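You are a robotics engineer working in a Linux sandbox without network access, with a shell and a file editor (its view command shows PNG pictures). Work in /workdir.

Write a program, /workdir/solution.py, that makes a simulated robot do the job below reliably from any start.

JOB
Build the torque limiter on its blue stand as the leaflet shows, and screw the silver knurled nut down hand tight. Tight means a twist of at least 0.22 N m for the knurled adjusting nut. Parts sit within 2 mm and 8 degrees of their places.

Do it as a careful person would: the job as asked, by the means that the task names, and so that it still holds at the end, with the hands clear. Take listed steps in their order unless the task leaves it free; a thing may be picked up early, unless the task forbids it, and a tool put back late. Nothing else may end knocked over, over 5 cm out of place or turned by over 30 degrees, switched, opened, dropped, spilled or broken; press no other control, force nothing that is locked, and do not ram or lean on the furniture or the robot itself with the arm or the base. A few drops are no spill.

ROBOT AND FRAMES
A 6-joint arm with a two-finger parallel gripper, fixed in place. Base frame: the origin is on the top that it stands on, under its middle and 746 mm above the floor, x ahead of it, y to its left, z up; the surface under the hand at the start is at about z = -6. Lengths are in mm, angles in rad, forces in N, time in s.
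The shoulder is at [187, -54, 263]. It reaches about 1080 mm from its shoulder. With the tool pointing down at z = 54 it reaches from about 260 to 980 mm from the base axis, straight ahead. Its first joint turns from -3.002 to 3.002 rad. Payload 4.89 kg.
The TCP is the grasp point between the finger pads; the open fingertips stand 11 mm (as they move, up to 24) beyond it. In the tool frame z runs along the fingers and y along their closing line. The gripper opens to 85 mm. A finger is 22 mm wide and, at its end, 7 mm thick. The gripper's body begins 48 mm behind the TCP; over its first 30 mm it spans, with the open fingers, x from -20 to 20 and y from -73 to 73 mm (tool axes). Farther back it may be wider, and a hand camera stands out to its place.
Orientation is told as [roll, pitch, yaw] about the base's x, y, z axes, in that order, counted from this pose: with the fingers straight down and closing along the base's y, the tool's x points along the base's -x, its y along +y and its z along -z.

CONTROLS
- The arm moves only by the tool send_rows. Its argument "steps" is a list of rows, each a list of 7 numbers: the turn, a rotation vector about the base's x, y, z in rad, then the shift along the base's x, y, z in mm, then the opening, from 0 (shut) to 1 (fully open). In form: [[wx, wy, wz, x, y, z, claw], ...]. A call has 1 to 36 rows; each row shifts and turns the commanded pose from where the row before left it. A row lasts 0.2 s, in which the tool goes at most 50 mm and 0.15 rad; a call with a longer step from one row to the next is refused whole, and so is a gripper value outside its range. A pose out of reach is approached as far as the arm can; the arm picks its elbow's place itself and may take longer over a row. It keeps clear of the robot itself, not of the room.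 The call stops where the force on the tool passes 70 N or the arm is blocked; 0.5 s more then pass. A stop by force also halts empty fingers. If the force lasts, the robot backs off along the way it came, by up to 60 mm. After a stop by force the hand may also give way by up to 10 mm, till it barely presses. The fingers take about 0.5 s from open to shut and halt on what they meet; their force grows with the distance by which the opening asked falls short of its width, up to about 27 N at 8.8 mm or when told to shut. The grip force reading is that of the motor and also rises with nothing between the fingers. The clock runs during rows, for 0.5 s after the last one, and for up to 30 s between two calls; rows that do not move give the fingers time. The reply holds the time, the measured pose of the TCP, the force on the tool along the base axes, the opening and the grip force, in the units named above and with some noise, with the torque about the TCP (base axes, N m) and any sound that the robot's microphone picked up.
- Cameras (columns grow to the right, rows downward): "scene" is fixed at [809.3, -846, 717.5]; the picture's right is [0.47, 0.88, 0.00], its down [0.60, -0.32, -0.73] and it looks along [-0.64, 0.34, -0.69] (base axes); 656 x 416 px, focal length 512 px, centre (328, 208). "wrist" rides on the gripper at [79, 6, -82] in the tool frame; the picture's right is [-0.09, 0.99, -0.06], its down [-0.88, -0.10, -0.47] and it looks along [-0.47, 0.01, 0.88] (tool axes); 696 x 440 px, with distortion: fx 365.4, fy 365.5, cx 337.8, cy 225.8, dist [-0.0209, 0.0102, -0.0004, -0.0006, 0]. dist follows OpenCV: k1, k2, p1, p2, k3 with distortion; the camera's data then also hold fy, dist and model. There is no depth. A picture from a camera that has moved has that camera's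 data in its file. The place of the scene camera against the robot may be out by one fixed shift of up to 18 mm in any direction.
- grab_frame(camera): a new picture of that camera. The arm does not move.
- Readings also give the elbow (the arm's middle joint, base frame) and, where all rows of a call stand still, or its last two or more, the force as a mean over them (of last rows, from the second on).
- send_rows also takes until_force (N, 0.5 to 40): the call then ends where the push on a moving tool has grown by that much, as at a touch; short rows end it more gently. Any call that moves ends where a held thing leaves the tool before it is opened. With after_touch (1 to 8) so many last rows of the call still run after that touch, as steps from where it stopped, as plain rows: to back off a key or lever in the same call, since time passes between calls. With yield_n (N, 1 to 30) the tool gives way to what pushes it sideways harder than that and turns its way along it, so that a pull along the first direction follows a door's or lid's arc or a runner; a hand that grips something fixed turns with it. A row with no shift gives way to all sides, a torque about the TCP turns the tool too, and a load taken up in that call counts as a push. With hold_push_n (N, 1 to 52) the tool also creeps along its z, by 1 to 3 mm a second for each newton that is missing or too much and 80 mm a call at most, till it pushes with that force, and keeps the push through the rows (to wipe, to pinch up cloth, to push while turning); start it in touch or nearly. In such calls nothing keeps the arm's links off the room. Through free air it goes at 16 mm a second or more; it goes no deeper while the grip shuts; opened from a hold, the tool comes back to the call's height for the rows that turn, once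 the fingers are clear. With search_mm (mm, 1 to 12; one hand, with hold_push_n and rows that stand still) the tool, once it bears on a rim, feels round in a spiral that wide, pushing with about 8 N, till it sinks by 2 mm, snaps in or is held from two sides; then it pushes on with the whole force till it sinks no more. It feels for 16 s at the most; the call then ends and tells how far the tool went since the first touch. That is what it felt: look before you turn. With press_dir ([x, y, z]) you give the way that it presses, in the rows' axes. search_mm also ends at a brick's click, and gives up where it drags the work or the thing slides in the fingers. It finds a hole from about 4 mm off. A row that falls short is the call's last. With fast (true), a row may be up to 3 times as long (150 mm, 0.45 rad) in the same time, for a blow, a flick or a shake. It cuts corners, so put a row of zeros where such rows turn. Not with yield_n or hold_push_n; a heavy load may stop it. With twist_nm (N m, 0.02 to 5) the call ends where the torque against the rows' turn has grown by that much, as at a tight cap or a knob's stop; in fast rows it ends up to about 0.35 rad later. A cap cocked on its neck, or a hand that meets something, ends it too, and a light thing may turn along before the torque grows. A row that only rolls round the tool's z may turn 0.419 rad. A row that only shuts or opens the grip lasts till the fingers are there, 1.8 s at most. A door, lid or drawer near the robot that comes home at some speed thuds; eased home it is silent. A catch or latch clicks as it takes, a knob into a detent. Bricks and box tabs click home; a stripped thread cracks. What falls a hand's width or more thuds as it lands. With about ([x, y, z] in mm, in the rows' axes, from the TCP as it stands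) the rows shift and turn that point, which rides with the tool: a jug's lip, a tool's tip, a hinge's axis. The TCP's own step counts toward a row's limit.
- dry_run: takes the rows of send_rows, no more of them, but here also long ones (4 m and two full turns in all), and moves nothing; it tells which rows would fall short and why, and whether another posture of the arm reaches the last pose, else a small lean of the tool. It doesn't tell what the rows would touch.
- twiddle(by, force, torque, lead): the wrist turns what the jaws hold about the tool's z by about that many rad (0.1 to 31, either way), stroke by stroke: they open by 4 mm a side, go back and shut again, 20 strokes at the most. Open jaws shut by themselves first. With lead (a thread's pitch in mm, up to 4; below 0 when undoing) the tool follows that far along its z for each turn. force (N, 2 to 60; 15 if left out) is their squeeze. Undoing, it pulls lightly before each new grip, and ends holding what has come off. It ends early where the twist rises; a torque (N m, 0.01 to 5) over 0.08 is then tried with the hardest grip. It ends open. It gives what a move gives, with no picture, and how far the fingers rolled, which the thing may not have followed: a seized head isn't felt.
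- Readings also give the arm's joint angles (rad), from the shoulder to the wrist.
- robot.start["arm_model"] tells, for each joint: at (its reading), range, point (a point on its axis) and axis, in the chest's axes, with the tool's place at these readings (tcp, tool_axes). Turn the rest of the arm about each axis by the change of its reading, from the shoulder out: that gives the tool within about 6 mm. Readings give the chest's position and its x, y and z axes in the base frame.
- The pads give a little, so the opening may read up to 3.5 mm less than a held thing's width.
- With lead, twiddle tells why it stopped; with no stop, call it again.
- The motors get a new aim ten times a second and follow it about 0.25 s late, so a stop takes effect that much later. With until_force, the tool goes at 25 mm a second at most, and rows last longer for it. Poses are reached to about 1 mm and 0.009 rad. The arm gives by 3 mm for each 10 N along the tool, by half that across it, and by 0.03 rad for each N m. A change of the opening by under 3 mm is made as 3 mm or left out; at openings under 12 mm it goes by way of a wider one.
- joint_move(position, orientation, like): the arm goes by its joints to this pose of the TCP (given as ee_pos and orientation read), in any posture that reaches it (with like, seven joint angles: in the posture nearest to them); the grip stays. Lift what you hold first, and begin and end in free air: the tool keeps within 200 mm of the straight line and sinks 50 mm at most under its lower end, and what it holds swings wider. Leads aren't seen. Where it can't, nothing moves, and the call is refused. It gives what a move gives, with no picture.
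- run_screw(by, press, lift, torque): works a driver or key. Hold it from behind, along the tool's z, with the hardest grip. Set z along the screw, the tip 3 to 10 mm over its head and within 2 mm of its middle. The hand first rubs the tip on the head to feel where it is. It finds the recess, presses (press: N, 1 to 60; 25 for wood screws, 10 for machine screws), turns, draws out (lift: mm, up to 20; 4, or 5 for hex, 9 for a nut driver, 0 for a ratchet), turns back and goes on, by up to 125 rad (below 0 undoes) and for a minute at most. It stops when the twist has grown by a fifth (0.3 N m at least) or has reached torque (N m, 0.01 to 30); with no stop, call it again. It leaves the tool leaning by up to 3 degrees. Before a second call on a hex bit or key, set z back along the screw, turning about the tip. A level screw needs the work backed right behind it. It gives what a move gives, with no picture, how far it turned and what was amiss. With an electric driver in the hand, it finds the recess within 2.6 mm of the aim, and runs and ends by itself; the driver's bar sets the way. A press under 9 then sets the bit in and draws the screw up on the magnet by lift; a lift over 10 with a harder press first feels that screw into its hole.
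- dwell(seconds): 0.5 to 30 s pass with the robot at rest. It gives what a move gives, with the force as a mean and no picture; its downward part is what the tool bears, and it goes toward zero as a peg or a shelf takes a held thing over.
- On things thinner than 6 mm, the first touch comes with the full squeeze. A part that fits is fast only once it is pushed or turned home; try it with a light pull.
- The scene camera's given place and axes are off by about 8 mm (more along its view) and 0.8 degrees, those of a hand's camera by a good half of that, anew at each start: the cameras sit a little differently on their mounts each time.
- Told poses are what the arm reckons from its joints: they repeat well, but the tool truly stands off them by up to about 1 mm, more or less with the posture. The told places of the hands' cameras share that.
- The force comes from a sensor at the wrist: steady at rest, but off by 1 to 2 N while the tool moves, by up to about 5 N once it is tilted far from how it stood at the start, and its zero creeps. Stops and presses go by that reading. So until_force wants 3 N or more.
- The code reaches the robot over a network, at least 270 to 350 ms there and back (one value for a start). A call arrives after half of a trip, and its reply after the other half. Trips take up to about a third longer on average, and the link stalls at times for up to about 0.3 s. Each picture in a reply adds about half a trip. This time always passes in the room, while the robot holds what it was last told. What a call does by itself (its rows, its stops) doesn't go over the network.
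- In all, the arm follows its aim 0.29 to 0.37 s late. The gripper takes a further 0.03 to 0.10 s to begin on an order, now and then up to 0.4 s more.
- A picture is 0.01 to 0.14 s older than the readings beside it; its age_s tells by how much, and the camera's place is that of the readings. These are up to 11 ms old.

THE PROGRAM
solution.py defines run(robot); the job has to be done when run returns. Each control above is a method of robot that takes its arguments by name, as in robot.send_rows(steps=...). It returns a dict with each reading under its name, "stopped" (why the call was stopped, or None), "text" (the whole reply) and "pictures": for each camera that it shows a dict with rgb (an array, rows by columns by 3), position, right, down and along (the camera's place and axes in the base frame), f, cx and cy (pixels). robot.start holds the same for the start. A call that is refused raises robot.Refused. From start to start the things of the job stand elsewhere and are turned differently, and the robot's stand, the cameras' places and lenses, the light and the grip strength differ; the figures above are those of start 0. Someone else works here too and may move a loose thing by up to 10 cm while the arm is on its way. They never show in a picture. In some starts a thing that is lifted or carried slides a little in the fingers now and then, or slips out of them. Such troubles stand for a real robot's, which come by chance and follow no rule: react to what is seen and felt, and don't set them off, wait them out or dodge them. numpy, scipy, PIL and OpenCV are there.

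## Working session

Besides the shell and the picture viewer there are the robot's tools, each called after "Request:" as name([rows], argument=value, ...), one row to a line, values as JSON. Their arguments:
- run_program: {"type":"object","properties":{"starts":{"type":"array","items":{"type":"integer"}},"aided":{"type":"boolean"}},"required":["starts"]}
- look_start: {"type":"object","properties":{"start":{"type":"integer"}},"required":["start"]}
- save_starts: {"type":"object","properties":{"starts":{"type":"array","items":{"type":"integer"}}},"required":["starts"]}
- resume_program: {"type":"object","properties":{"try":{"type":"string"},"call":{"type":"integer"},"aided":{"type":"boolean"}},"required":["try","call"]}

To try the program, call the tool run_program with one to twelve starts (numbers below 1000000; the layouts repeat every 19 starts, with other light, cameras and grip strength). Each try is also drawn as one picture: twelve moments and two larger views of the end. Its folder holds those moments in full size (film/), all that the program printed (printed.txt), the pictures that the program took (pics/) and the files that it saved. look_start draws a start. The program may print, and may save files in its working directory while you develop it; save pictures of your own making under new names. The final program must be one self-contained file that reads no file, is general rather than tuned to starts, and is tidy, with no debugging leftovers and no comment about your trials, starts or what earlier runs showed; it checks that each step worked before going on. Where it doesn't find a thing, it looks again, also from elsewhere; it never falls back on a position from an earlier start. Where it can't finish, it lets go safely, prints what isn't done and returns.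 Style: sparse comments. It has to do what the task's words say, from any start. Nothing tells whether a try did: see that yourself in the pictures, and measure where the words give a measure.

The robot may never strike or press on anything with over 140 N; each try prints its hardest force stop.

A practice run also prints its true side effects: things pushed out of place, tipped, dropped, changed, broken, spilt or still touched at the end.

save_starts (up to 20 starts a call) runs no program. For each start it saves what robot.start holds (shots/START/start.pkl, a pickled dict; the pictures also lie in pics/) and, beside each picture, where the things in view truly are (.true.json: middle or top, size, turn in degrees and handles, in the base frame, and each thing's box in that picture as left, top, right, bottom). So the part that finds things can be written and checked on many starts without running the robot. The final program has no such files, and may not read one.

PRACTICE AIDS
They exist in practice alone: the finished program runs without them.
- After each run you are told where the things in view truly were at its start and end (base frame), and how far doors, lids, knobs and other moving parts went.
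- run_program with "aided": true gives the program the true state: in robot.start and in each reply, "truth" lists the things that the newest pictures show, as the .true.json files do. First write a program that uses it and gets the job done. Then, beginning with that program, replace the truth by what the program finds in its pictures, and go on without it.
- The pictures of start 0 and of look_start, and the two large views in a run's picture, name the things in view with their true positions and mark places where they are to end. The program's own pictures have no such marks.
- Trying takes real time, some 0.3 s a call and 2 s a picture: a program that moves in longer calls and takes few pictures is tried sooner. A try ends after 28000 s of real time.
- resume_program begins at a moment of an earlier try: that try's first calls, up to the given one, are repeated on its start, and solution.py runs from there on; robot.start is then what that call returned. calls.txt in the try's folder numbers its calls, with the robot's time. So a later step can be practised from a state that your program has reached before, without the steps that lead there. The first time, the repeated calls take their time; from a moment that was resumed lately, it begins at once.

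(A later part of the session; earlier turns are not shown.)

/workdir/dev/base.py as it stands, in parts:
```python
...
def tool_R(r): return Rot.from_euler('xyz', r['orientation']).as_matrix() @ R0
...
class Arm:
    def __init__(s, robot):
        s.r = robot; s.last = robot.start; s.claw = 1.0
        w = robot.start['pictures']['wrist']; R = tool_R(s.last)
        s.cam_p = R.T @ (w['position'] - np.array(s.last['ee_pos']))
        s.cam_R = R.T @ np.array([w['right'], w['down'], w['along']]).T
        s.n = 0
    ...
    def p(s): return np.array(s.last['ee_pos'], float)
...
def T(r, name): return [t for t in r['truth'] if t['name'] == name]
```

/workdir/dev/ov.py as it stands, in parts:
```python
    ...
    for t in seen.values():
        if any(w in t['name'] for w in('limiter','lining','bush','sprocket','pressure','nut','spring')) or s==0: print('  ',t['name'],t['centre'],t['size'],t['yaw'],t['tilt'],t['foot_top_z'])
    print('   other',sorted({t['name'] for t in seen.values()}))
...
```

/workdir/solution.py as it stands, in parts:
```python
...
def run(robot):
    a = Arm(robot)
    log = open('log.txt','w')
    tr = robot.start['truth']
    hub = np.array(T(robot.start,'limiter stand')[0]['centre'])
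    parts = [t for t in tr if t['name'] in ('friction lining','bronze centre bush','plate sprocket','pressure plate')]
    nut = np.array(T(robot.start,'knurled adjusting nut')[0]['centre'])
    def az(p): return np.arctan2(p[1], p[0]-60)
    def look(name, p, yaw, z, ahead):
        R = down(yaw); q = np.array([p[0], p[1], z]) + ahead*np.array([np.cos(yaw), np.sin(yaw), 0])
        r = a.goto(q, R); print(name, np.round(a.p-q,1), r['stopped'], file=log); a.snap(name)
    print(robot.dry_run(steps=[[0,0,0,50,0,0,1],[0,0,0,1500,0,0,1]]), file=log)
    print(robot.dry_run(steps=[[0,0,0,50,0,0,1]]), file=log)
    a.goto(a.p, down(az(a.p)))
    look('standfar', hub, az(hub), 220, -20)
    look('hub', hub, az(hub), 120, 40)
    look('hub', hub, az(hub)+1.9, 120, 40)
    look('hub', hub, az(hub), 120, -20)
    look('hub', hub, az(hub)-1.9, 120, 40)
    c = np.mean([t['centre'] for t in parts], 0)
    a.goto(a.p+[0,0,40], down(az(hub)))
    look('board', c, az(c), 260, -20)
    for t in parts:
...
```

View /workdir/dev/m.png

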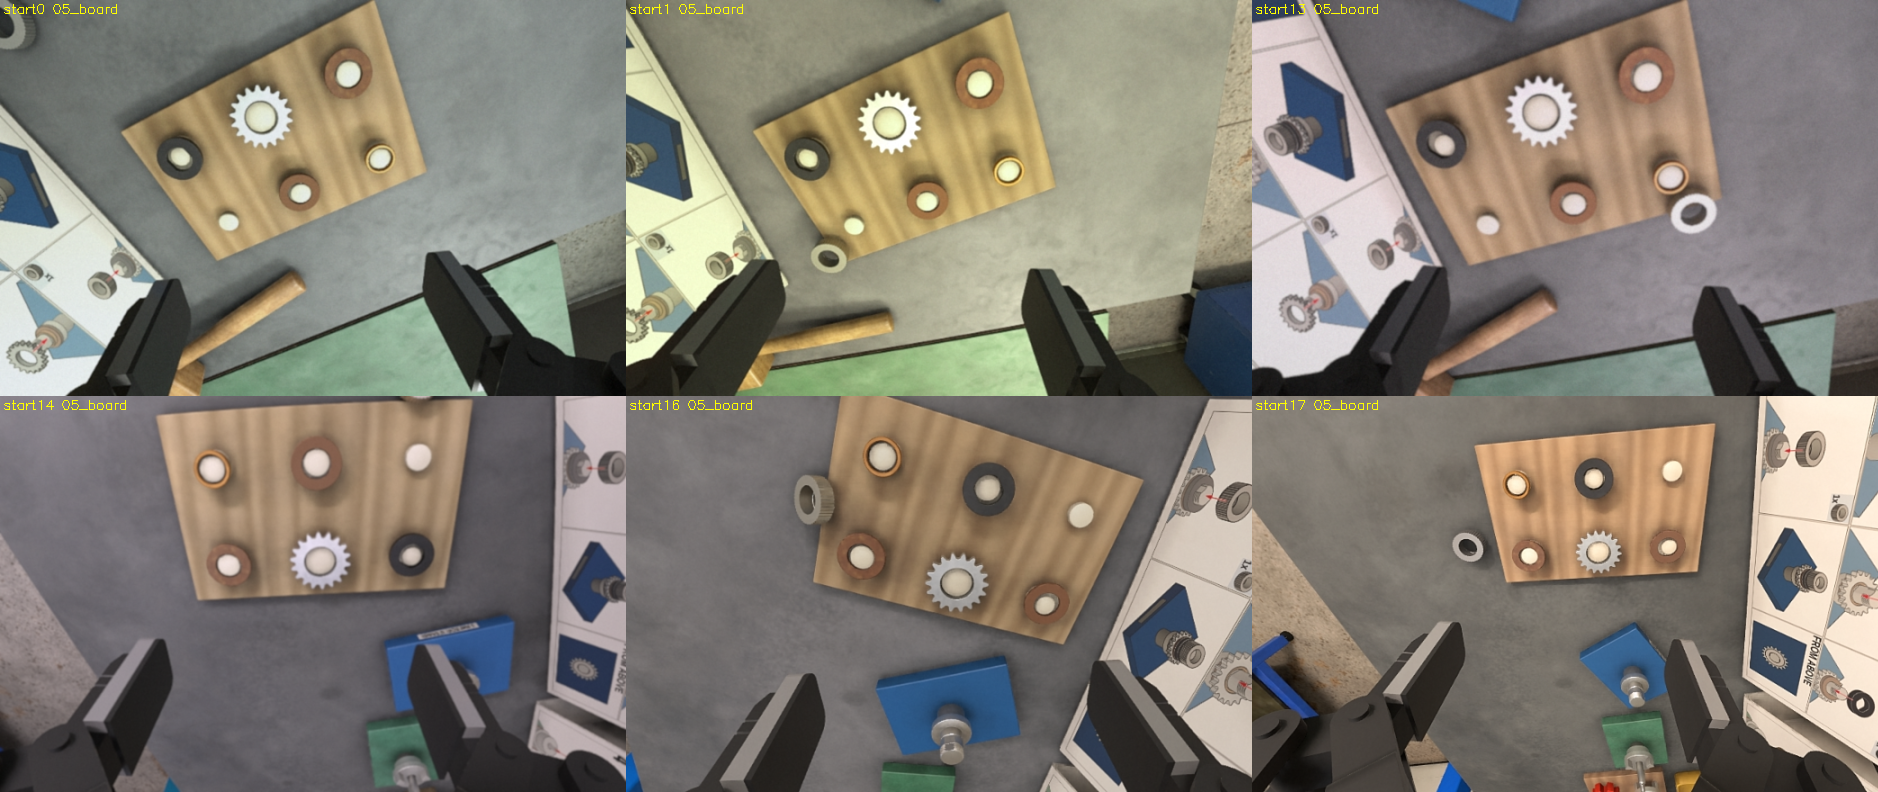

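View /workdir/dev/m2.png

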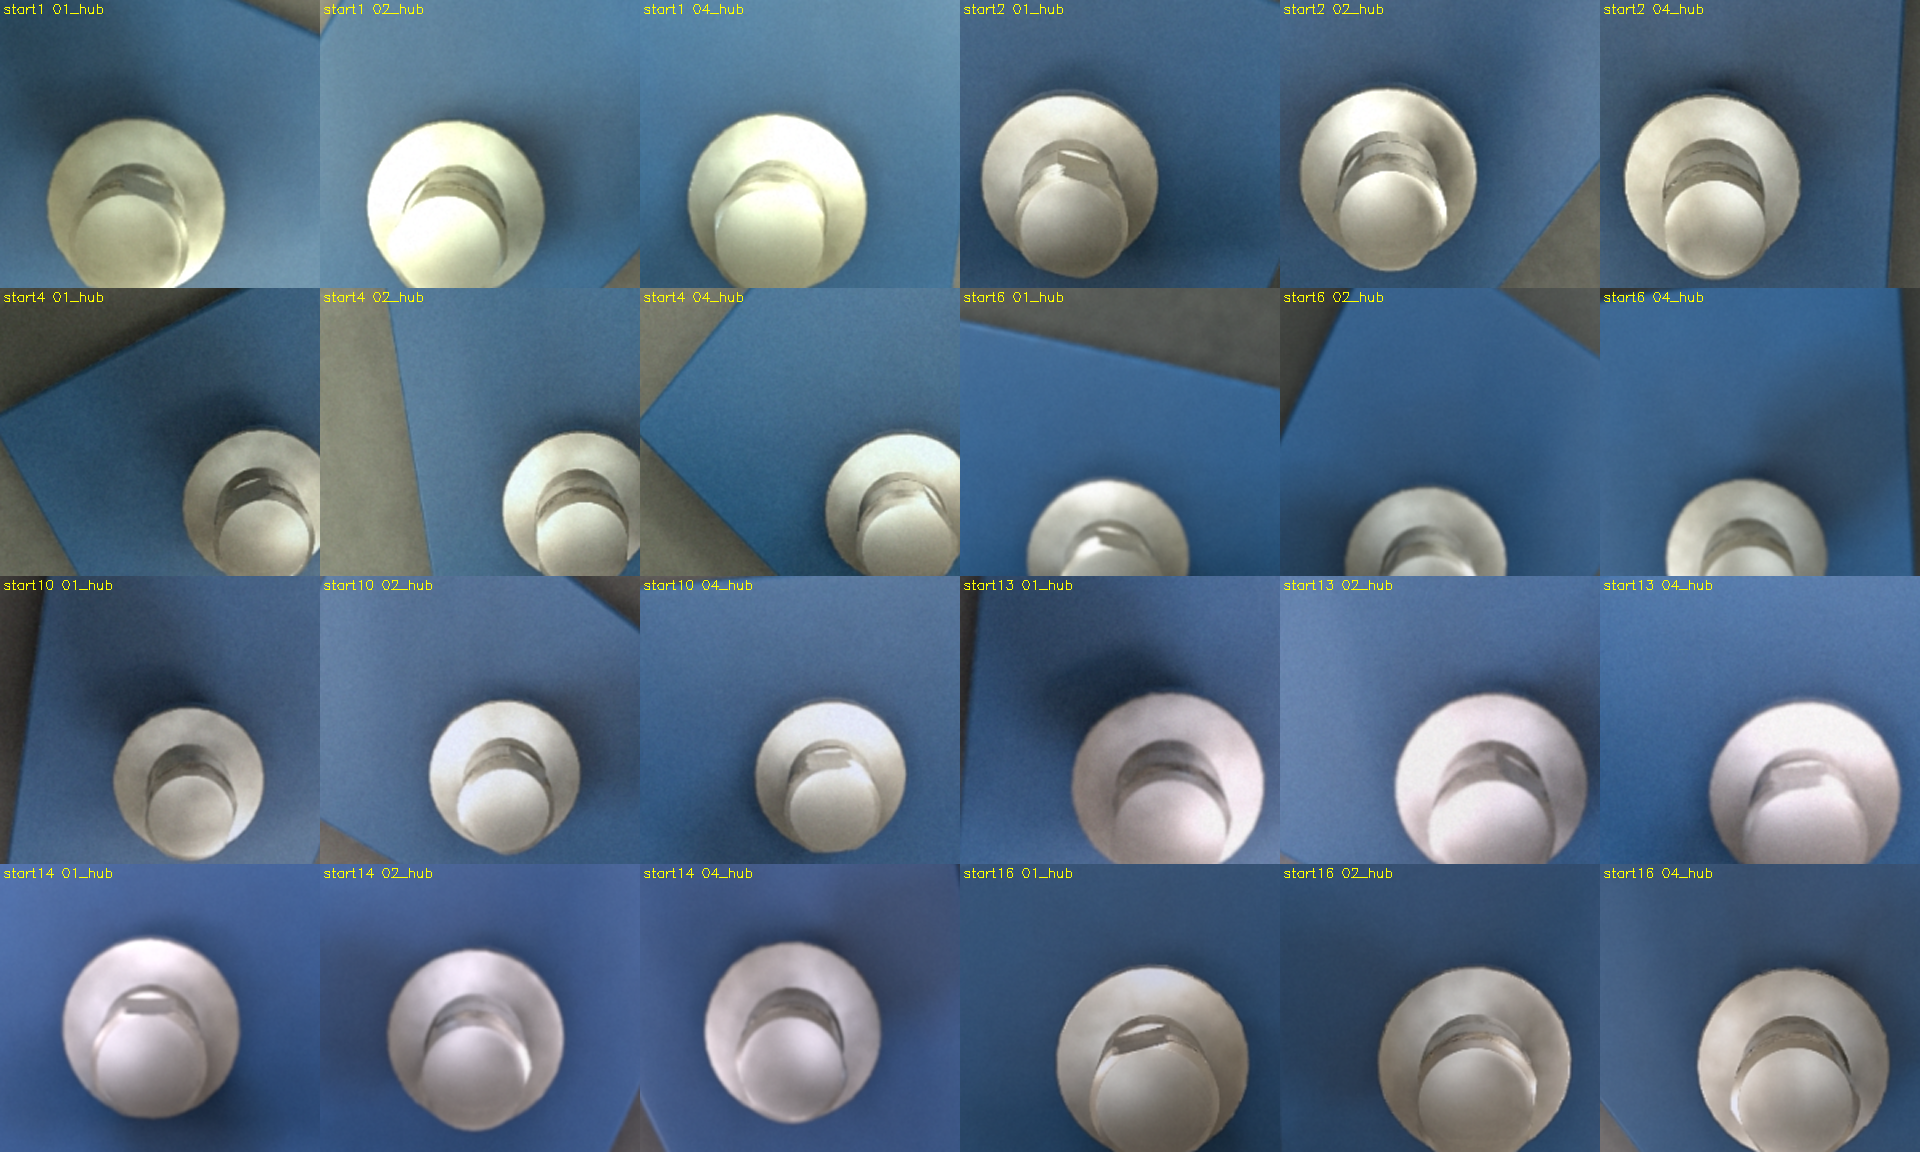

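```bash
cd /workdir && cat > dev/vis0.py <<'E'
import numpy as np, cv2, pickle, glob, json
from scipy.optimize import least_squares
from scipy.spatial.transform import Rotation as Rot
UP=np.array([0,0,1.])
def rotation(v): return cv2.Rodrigues(np.asarray(v,float))[0]
class View:
    def __init__(s, pic, fix=None):
        s.rgb=np.asarray(pic['rgb']); s.img=cv2.GaussianBlur(s.rgb.astype(np.float32),(0,0),0.7)
        s.p0=np.array(pic['position'],float)
        u,_,vt=np.linalg.svd(np.array([pic['right'],pic['down'],pic['along']],float).T); s.A0=u@vt
        s.f=np.array([pic['f'],pic.get('fy',pic['f'])]); s.c=np.array([pic['cx'],pic['cy']])
        s.dist=np.array(pic.get('dist',np.zeros(5)),float)
        s.correct(np.zeros(6) if fix is None else fix)
    def correct(s,fix):
        s.p=s.p0+s.A0@fix[:3]; s.A=s.A0@rotation(fix[3:6])
    def project(s,P):
        q=(np.asarray(P,float)-s.p)@s.A
        z=np.maximum(q[...,2],1.); x,y=q[...,0]/z,q[...,1]/z
        k1,k2,p1,p2,k3=s.dist; r=np.minimum(x*x+y*y,3.); g=1+r*(k1+r*(k2+r*k3))
        return np.stack([x*g+2*p1*x*y+p2*(r+2*x*x),y*g+p1*(r+2*y*y)+2*p2*x*y],-1)*s.f+s.c
    def inside(s,uv,m=3):
        h,w=s.rgb.shape[:2]; return (uv[...,0]>m)&(uv[...,1]>m)&(uv[...,0]<w-1-m)&(uv[...,1]<h-1-m)
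    def sample(s,uv):
        m=np.asarray(uv,np.float32); m2=m.reshape(m.shape[0],-1,2)
        return cv2.remap(s.img,m2,None,cv2.INTER_LINEAR,borderMode=cv2.BORDER_REPLICATE).reshape(m.shape[:-1]+(3,))
    def edges(s,P,Tn,reach):
        uv=s.project(P); t=s.project(P+.1*Tn)-uv; t/=np.linalg.norm(t,axis=1)[:,None]; n=t[:,::-1]*[1,-1]
        k=np.arange(-reach-1,reach+1.01,.5)
        prof=s.sample(uv[:,None,None]+k[None,:,None,None]*n[:,None,None]+np.array([-1,0,1.])[None,None,:,None]*t[:,None,None]).mean(2)
        g=np.linalg.norm(prof[:,2:]-prof[:,:-2],axis=2); k=k[1:-1]
        peak=(g[:,1:-1]>=g[:,2:])&(g[:,1:-1]>g[:,:-2])
        sc=peak*np.sqrt(g[:,1:-1])*np.exp(-.5*(k[1:-1]/reach)**2)
        j=sc.argmax(1)+1; i=np.arange(len(P)); a,b,c=g[i,j-1],g[i,j],g[i,j+1]
        off=k[j]+.25*(a-c)/np.minimum(a-2*b+c,-1e-6)
        w=np.clip((b-3)/12,0,1)*(sc.max(1)>0)*s.inside(uv,reach)
        return uv+np.where(w>0,off,0)[:,None]*n,n,w
def circle(c,r,n=72):
    a=np.arange(n)*2*np.pi/n; u=np.c_[np.cos(a),np.sin(a),0*a]
    return c+r*u,np.cross(UP,u)
def load(d):
    o=[]
    for f in sorted(glob.glob(d+'/*.pkl')):
        k=pickle.load(open(f,'rb')); v=View(k['pic']); v.name=f.split('/')[-1][3:-4]; v.last=k['last']; v.truth=k['truth']; o.append(v)
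    return o
def truth(s):
    t={}
    for x in json.load(open(f'/workdir/shots/{s%19}/pics/000_scene.true.json'))['things']: t.setdefault(x['name'],[]).append(x)
    return t
E
cat > dev/t1.py <<'E'
import sys; sys.path.insert(0,'dev')
from vis0 import *
np.set_printoptions(precision=2,suppress=True,linewidth=200)
def grab(v,c,r):
    # coarse image shift by exhaustive search
    P,Tn=circle(c,r); uv=v.project(P); t=v.project(P+.1*Tn)-uv; t/=np.linalg.norm(t,axis=1)[:,None]; n=t[:,::-1]*[1,-1]
    best=None
    g=np.arange(-14,14.1,1.); sh=np.array([(x,y,0) for x in g for y in g])
    uv=v.project(P[None]+sh[:,None]); d=np.linalg.norm(v.sample(uv+2*n)-v.sample(uv-2*n),axis=2)
    return c+sh[np.sqrt(d).mean(1).argmax()]
def single(v,c,r):
    x=grab(v,c,r)
    for reach in (6,4,2,2):
        e,n,w=v.edges(*circle(x,r),reach)
        s=least_squares(lambda x:w*((v.project(circle(x,r)[0])-e)*n).sum(1),x,loss='cauchy',f_scale=reach/8); x=s.x
    return e,n,w*(abs(s.fun)<.8),np.mean((abs(s.fun)<.5)&(w>0))
def ba(obs,cs,free=False):
    x0=np.r_[np.zeros(6),np.ravel(cs)]
    def res(x):
        o=[x[:3]/4*.3,x[3:6]/.006*.3]
        for v,k,(e,n,w,q) in obs:
            v.correct(x[:6]); c=x[6+4*k:10+4*k]; o.append(w*((v.project(circle(c[:3],c[3])[0])-e)*n).sum(1))
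        return np.concatenate(o)
    s=least_squares(res,x0,loss='soft_l1',f_scale=.3,x_scale=np.r_[1,1,1,.005,.005,.005,np.ones(len(x0)-6)])
    for v,_,_ in obs: v.correct(np.zeros(6))
    return s.x,np.sqrt(np.mean(s.fun[s.fun!=0]**2))
out={}
for st in (0,1,2,4,6,10,13,14,16,17):
    V=load(f'runs/005_start{st}'); t=truth(st); S=t['limiter stand'][0]; sc=S['size'][0]/150
    cs=[[*S['centre'][:2],S['foot_top_z'][0]+46*sc,22*sc]]+[[*l['centre'][:2],l['foot_top_z'][1],22*sc] for l in t['friction lining']+t['pressure plate']]
    obs=[]
    for v in V:
        for k,c in enumerate(cs):
            c=np.array(c); d=c[:3]-v.p
            if v.inside(v.project(circle(c[:3],c[3]+6)[0])).all() and np.hypot(*d[:2])<-d[2]*.9:
                o=single(v,c[:3],c[3])
                if o[3]>.6: obs.append((v,k,o))
    from base import tool_R
    R=tool_R(V[0].last)
    print('start',st,'scale %.3f'%sc,len(obs),'cam',R.T@(V[0].p0-V[0].last['ee_pos']),R.T@V[0].A0[:,2])
    for tag,sel in (('all',obs),('hub',[o for o in obs if o[1]==0 and o[0].name in('hub','standfar')]),('brd',[o for o in obs if o[1]>0 and o[0].name not in('hub','standfar')])):
        x,rms=ba(sel,cs); C=x[6:].reshape(-1,4)
        if tag=='all': out[st]=x
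        print(' ',tag,'rms %.2f'%rms,x[:3],x[3:6]*1000,'hub',C[0]-cs[0],'l1',C[1]-cs[1],'r',C[:,3]/sc if tag=='all' else '')
pickle.dump(out,open('dev/ba.pkl','wb'))
E
time python3 dev/t1.py
```

```text
start 0 scale 1.007 18 cam [ 79.48   6.34 -81.57] [-0.47  0.01  0.88]
  all rms 0.43 [ -3.66   5.38 -10.21] [-0.28 -2.27 -0.75] hub [-0.3   0.29 18.09 -0.25] l1 [ 0.08  0.52 14.06 -0.33] r [21.75 21.67 21.68 21.94]
  hub rms 0.33 [ -2.93  14.03 -26.11] [ 0.15 -0.79  1.83] hub [-0.26  0.3  36.55 -0.31] l1 [0. 0. 0. 0.] r 
  brd rms 0.44 [-4.42  1.16 -2.56] [-0.5  -1.22 -1.21] hub [  7.23 -12.   -17.44  -0.36] l1 [-0.02  0.65  5.19 -0.3 ] r 
start 1 scale 1.073 17 cam [ 81.61   5.8  -77.19] [-0.44  0.02  0.9 ]
  all rms 0.47 [ 1.28 10.09 -3.18] [ 1.98 -0.69  0.52] hub [ 0.11  0.05 18.31 -0.37] l1 [-0.2  -0.16 13.98 -0.46] r [21.66 21.57 21.65 21.85]
  hub rms 0.38 [ 1.2  -9.55 35.99] [-0.21  0.95  0.33] hub [  0.2    0.06 -25.66  -0.33] l1 [0. 0. 0. 0.] r 
  brd rms 0.49 [  1.4   17.94 -19.21] [ 2.19 -1.5   0.54] hub [ 50.38  11.37  51.9  208.33] l1 [-0.15 -0.18 31.78 -0.46] r 
start 2 scale 1.033 13 cam [ 84.97   3.93 -81.18] [-0.49  0.05  0.87]
  all rms 0.52 [ -3.33 -22.38  28.65] [-12.91  -4.13  -3.59] hub [  0.2   -0.8  -37.18  -0.23] l1 [-316.49  -45.62  329.33 -144.48] r [  21.78 -117.82   21.88   22.15]
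  hub rms 0.33 [-0.16 -3.64 -4.33] [-10.75  -3.72  -0.12] hub [ 0.17 -0.77  0.27 -0.19] l1 [0. 0. 0. 0.] r 
  brd rms 0.49 [ 1.26 -6.01 -1.03] [-14.36  -9.46  -2.78] hub [-18.77   1.83  -0.54  -0.89] l1 [ 35.23 -23.66 -10.6   -0.06] r 
start 4 scale 1.067 18 cam [ 78.68  -5.9  -82.62] [-0.48 -0.05  0.88]
  all rms 0.33 [ -4.1  -12.93  15.7 ] [-3.67  5.73  0.44] hub [  0.1   -0.45 -15.92  -0.29] l1 [  0.45  -0.21 -20.59  -0.16] r [21.73 21.85 21.99 21.86]
  hub rms 0.23 [-6.33 -3.15 -2.57] [-2.55  7.57  4.26] hub [ 0.07 -0.44  4.52 -0.23] l1 [0. 0. 0. 0.] r 
  brd rms 0.35 [ -4.27 -12.26  14.63] [-3.56  5.86  0.27] hub [-70.35 -63.33  83.16 -61.42] l1 [  0.45  -0.27 -19.26  -0.17] r 
start 6 scale 1.033 14 cam [ 79.17  -1.77 -79.73] [-0.35 -0.    0.94]
  all rms 0.47 [ 1.18  3.41 -7.51] [-1.6   2.68  3.71] hub [ 0.27  0.14  6.46 -0.13] l1 [-0.99  0.23  2.81 -0.34] r [21.88 21.67 21.59 21.89]
  hub rms 0.28 [ 1.07  0.74 -1.55] [-4.32  2.66  1.53] hub [ 0.31  0.14  0.2  -0.13] l1 [0. 0. 0. 0.] r 
  brd rms 0.50 [1.14 0.92 0.1 ] [0.3  1.95 4.69] hub [ -8.41 -31.69   2.69  -2.35] l1 [-1.01  0.2  -5.53 -0.3 ] r 
start 10 scale 0.927 15 cam [ 79.17  -4.98 -75.9 ] [-0.47  0.02  0.88]
  all rms 0.31 [ -2.1    2.13 -12.6 ] [  1.44   7.49 -12.61] hub [ 0.42  0.13  9.55 -0.22] l1 [-0.22  0.27  5.62 -0.27] r [21.76 21.71 23.84 21.76]
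  hub rms 0.30 [ -2.88  20.67 -47.87] [ 1.56  5.91 -9.76] hub [ 0.41  0.14 49.03 -0.17] l1 [0. 0. 0. 0.] r 
  brd rms 0.30 [-2.23 -4.19 -0.4 ] [  1.75   9.68 -13.94] hub [-0. -0. -0. -0.] l1 [-0.23  0.08 -7.97 -0.28] r 
start 13 scale 1.080 20 cam [ 81.84  -5.92 -82.16] [-0.43 -0.02  0.9 ]
  all rms 0.37 [ -0.14   3.72 -13.43] [-2.42  1.91 -6.35] hub [-0.73 -0.38 16.71 -0.31] l1 [-0.54  0.53 12.46 -0.41] r [21.71 21.62 21.67 21.82]
  hub rms 0.31 [ 0.66 -3.36  1.48] [-1.03  1.79 -5.13] hub [-0.72 -0.33 -0.31 -0.25] l1 [0. 0. 0. 0.] r 
  brd rms 0.38 [ -0.86  11.12 -28.75] [-2.51  1.56 -6.18] hub [60.26 11.1  -6.96 54.22] l1 [-0.44  0.49 29.53 -0.41] r 
start 14 scale 1.047 19 cam [ 78.61   3.33 -82.04] [-0.5   0.04  0.87]
  all rms 0.44 [-1.88 -1.47  5.97] [-3.34  0.69  0.26] hub [-0.66  0.16 -1.17 -0.14] l1 [-0.14 -0.09 -5.24 -0.26] r [21.86 21.75 21.82 21.98]
  hub rms 0.25 [ -1.67  10.44 -14.67] [-1.73  2.22  0.8 ] hub [-0.67  0.12 21.87 -0.05] l1 [0. 0. 0. 0.] r 
  brd rms 0.50 [-1.79 -4.04 10.74] [-2.98 -0.15  0.23] hub [  7.07   7.35 -30.4   -2.67] l1 [ -0.12  -0.05 -10.56  -0.27] r 
start 16 scale 1.053 14 cam [ 78.63   3.45 -77.51] [-0.4  -0.01  0.91]
  all rms 2.86 [-3.72  0.36 12.31] [4.58 2.27 3.42] hub [-0.17  0.28 -3.83 -0.11] l1 [-0.   -0.14 -6.69 -0.35] r [21.89 21.66 24.86 21.97]
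  hub rms 0.30 [-3.54  6.15 -0.46] [6.76 1.82 4.27] hub [-0.23  0.24  9.55 -0.03] l1 [0. 0. 0. 0.] r 
  brd rms 3.12 [  -7.13 -111.15  268.21] [10.84 10.86 -6.68] hub [ 0.  0.  0. -0.] l1 [   0.68   -1.73 -286.99   -0.35] r 
start 17 scale 0.933 12 cam [ 77.79   2.86 -78.79] [-0.49  0.01  0.87]
  all rms 0.27 [  1.71 -10.43  11.71] [ 6.1  -6.48  2.74] hub [ -0.45  -0.48 -14.46  -0.21] l1 [ -0.79  -0.56 -18.11  -0.28] r [21.78 21.7  14.55 21.94]
  hub rms 0.24 [ 0.99 -3.19 -1.84] [ 4.64 -4.81  1.6 ] hub [-0.44 -0.42  0.7  -0.17] l1 [0. 0. 0. 0.] r 
  brd rms 0.27 [ 1.42 -1.62 -2.69] [ 8.17 -7.12  1.31] hub [-0. -0. -0.  0.] l1 [-0.66 -0.09 -0.78 -0.36] r 
real	0m10.910s
user	0m18.075s
sys	0m0.136s
```

```bash
cd /workdir && cat > dev/t2.py <<'E'
exec(open('dev/t1.py').read().split('out={}')[0])
from base import tool_R
def ba(obs,cs,M):
    x0=np.r_[np.zeros(5),np.ravel(cs)]
    F=lambda x: np.r_[M@np.r_[x[:2],0],x[2:5]]
    def res(x):
        o=[]
        for v,k,(e,n,w,q) in obs:
            v.correct(F(x)); c=x[5+4*k:9+4*k]; r=w*((v.project(circle(c[:3],c[3])[0])-e)*n).sum(1); o.append(r/(1+(r/.5)**2)**.25)
        return np.concatenate(o+[x[:2]/4,x[2:5]/.006,(x[5:]-x0[5:])/30])
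    s=least_squares(res,x0,x_scale=np.r_[1,1,.005,.005,.005,np.ones(len(x0)-5)])
    return F(s.x),s.x[5:].reshape(-1,4)
tiles=[]
for st in (0,4,13,17):
    V=load(f'runs/005_start{st}'); t=truth(st); S=t['limiter stand'][0]; sc=S['size'][0]/150
    cs=[[*S['centre'][:2],S['foot_top_z'][0]+50*sc,21.8*sc]]+[[*l['centre'][:2],l['foot_top_z'][1],21.7*sc] for l in t['friction lining']+t['pressure plate']]
    obs=[]
    for v in V:
        for k,c in enumerate(cs):
            c=np.array(c); d=c[:3]-v.p
            if v.inside(v.project(circle(c[:3],c[3]+6)[0])).all() and np.hypot(*d[:2])<-d[2]*.75:
                o=single(v,c[:3],c[3])
                if o[3]>.7: obs.append((v,k,o))
    fix,C=ba(obs,cs,V[0].A0.T@tool_R(V[0].last))
    for v in V: v.correct(fix)
    print(st,fix[:3],fix[3:]*1e3,(C-cs).round(2).tolist())
    o=[]
    for v,k,(e,n,w,q) in obs:
        s=least_squares(lambda x:w*((v.project(circle(np.r_[x[:2],C[k,2]],x[2])[0])-e)*n).sum(1),C[k,[0,1,3]]); 
        if st in (0,): o.append(f"{v.name}{k}:{s.x-C[k,[0,1,3]]} {np.sqrt(np.mean(s.fun**2)):.2f}")
    print('  ',' '.join(o))
    dz=np.mean((C-cs)[1:,2]); row=[]
    def ortho(v,c,yaw=0):
        g=np.arange(-160,160)/5*sc; X,Y=np.meshgrid(g,-g); P=c+np.stack([X,Y,0*X],-1)@rotation([0,0,yaw]).T
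        im=cv2.remap(v.rgb,v.project(P).astype(np.float32),None,cv2.INTER_CUBIC)[:,:,::-1].copy()
        for r in range(-30,31,2): cv2.line(im,(160+5*r,160),(160+5*r,160+(7 if r%10==0 else 3)),(0,0,255)); cv2.line(im,(160,160+5*r),(160+(7 if r%10==0 else 3),160+5*r),(0,0,255))
        return im
    for nm,full in (('lining','friction lining'),('bush','bronze centre bush'),('sprocket','plate sprocket'),('plate','pressure plate'),('nut','knurled adjusting nut')):
        v=[v for v in V if v.name==nm][0]; p=t[full][0]
        row.append(ortho(v,np.array([*p['centre'][:2],p['foot_top_z'][1]+dz]),np.radians(p['yaw'])))
    row.append(ortho(V[3],C[0,:3]+[0,0,28.5*sc],np.radians(S['yaw'])))
    tiles.append(np.hstack(row))
cv2.imwrite('dev/m.png',np.vstack(tiles))
E
python3 dev/t2.py
```

```text
0 [-4.31  0.07 -0.23] [-0.27 -2.07 -0.8 ] [[-0.31, 0.28, 2.62, -0.03], [0.09, 0.61, 2.65, -0.04], [-0.81, 0.38, 2.58, -0.02], [-0.21, 0.81, 2.8, 0.2]]
   standfar0:[-0.02 -0.02  0.07] 0.17 hub0:[-0.27  0.09 -0.04] 0.22 hub0:[-0.01  0.   -0.1 ] 0.20 hub0:[ 0.1  -0.18  0.08] 0.15 hub0:[ 0.12 -0.03  0.07] 0.25 board1:[ 0.08 -0.18  0.03] 0.33 board2:[-0.2  -0.27  0.01] 0.25 board3:[0.52 0.96 0.78] 0.26 lining1:[ 0.02 -0.05  0.01] 0.30 cal2:[-0.07  0.13  0.07] 0.26 cal1:[-0.08 -0.04  0.08] 0.30 cal3:[-0.01  0.05 -0.  ] 0.22 sprocket1:[ 0.06  0.14 -0.03] 0.24 lining2:[ 0.17 -0.03 -0.07] 0.26 plate3:[ 0.03 -0.15 -0.07] 0.19
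4 [-5.78 -3.69 -1.42] [-3.63  5.81  0.13] [[0.07, -0.43, -0.59, -0.09], [0.3, -0.22, -0.87, 0.12], [-0.57, -1.2, -1.6, 0.31], [-0.03, -0.84, -0.54, 0.19]]
   
13 [ 0.66 -2.26 -1.12] [-2.43  1.05 -5.14] [[-0.72, -0.35, -1.47, -0.08], [-0.56, 0.6, -1.39, -0.1], [-0.01, -0.3, -1.42, -0.07], [-0.53, 0.5, -0.63, -0.0]]
   
17 [ 1.03 -2.92 -1.69] [ 5.82 -5.39  2.51] [[-0.46, -0.44, -2.82, -0.02], [-1.47, 0.61, -0.93, -0.29], [0.0, 0.0, 0.0, 0.0], [-1.32, 0.09, -0.88, 0.23]]
   
```

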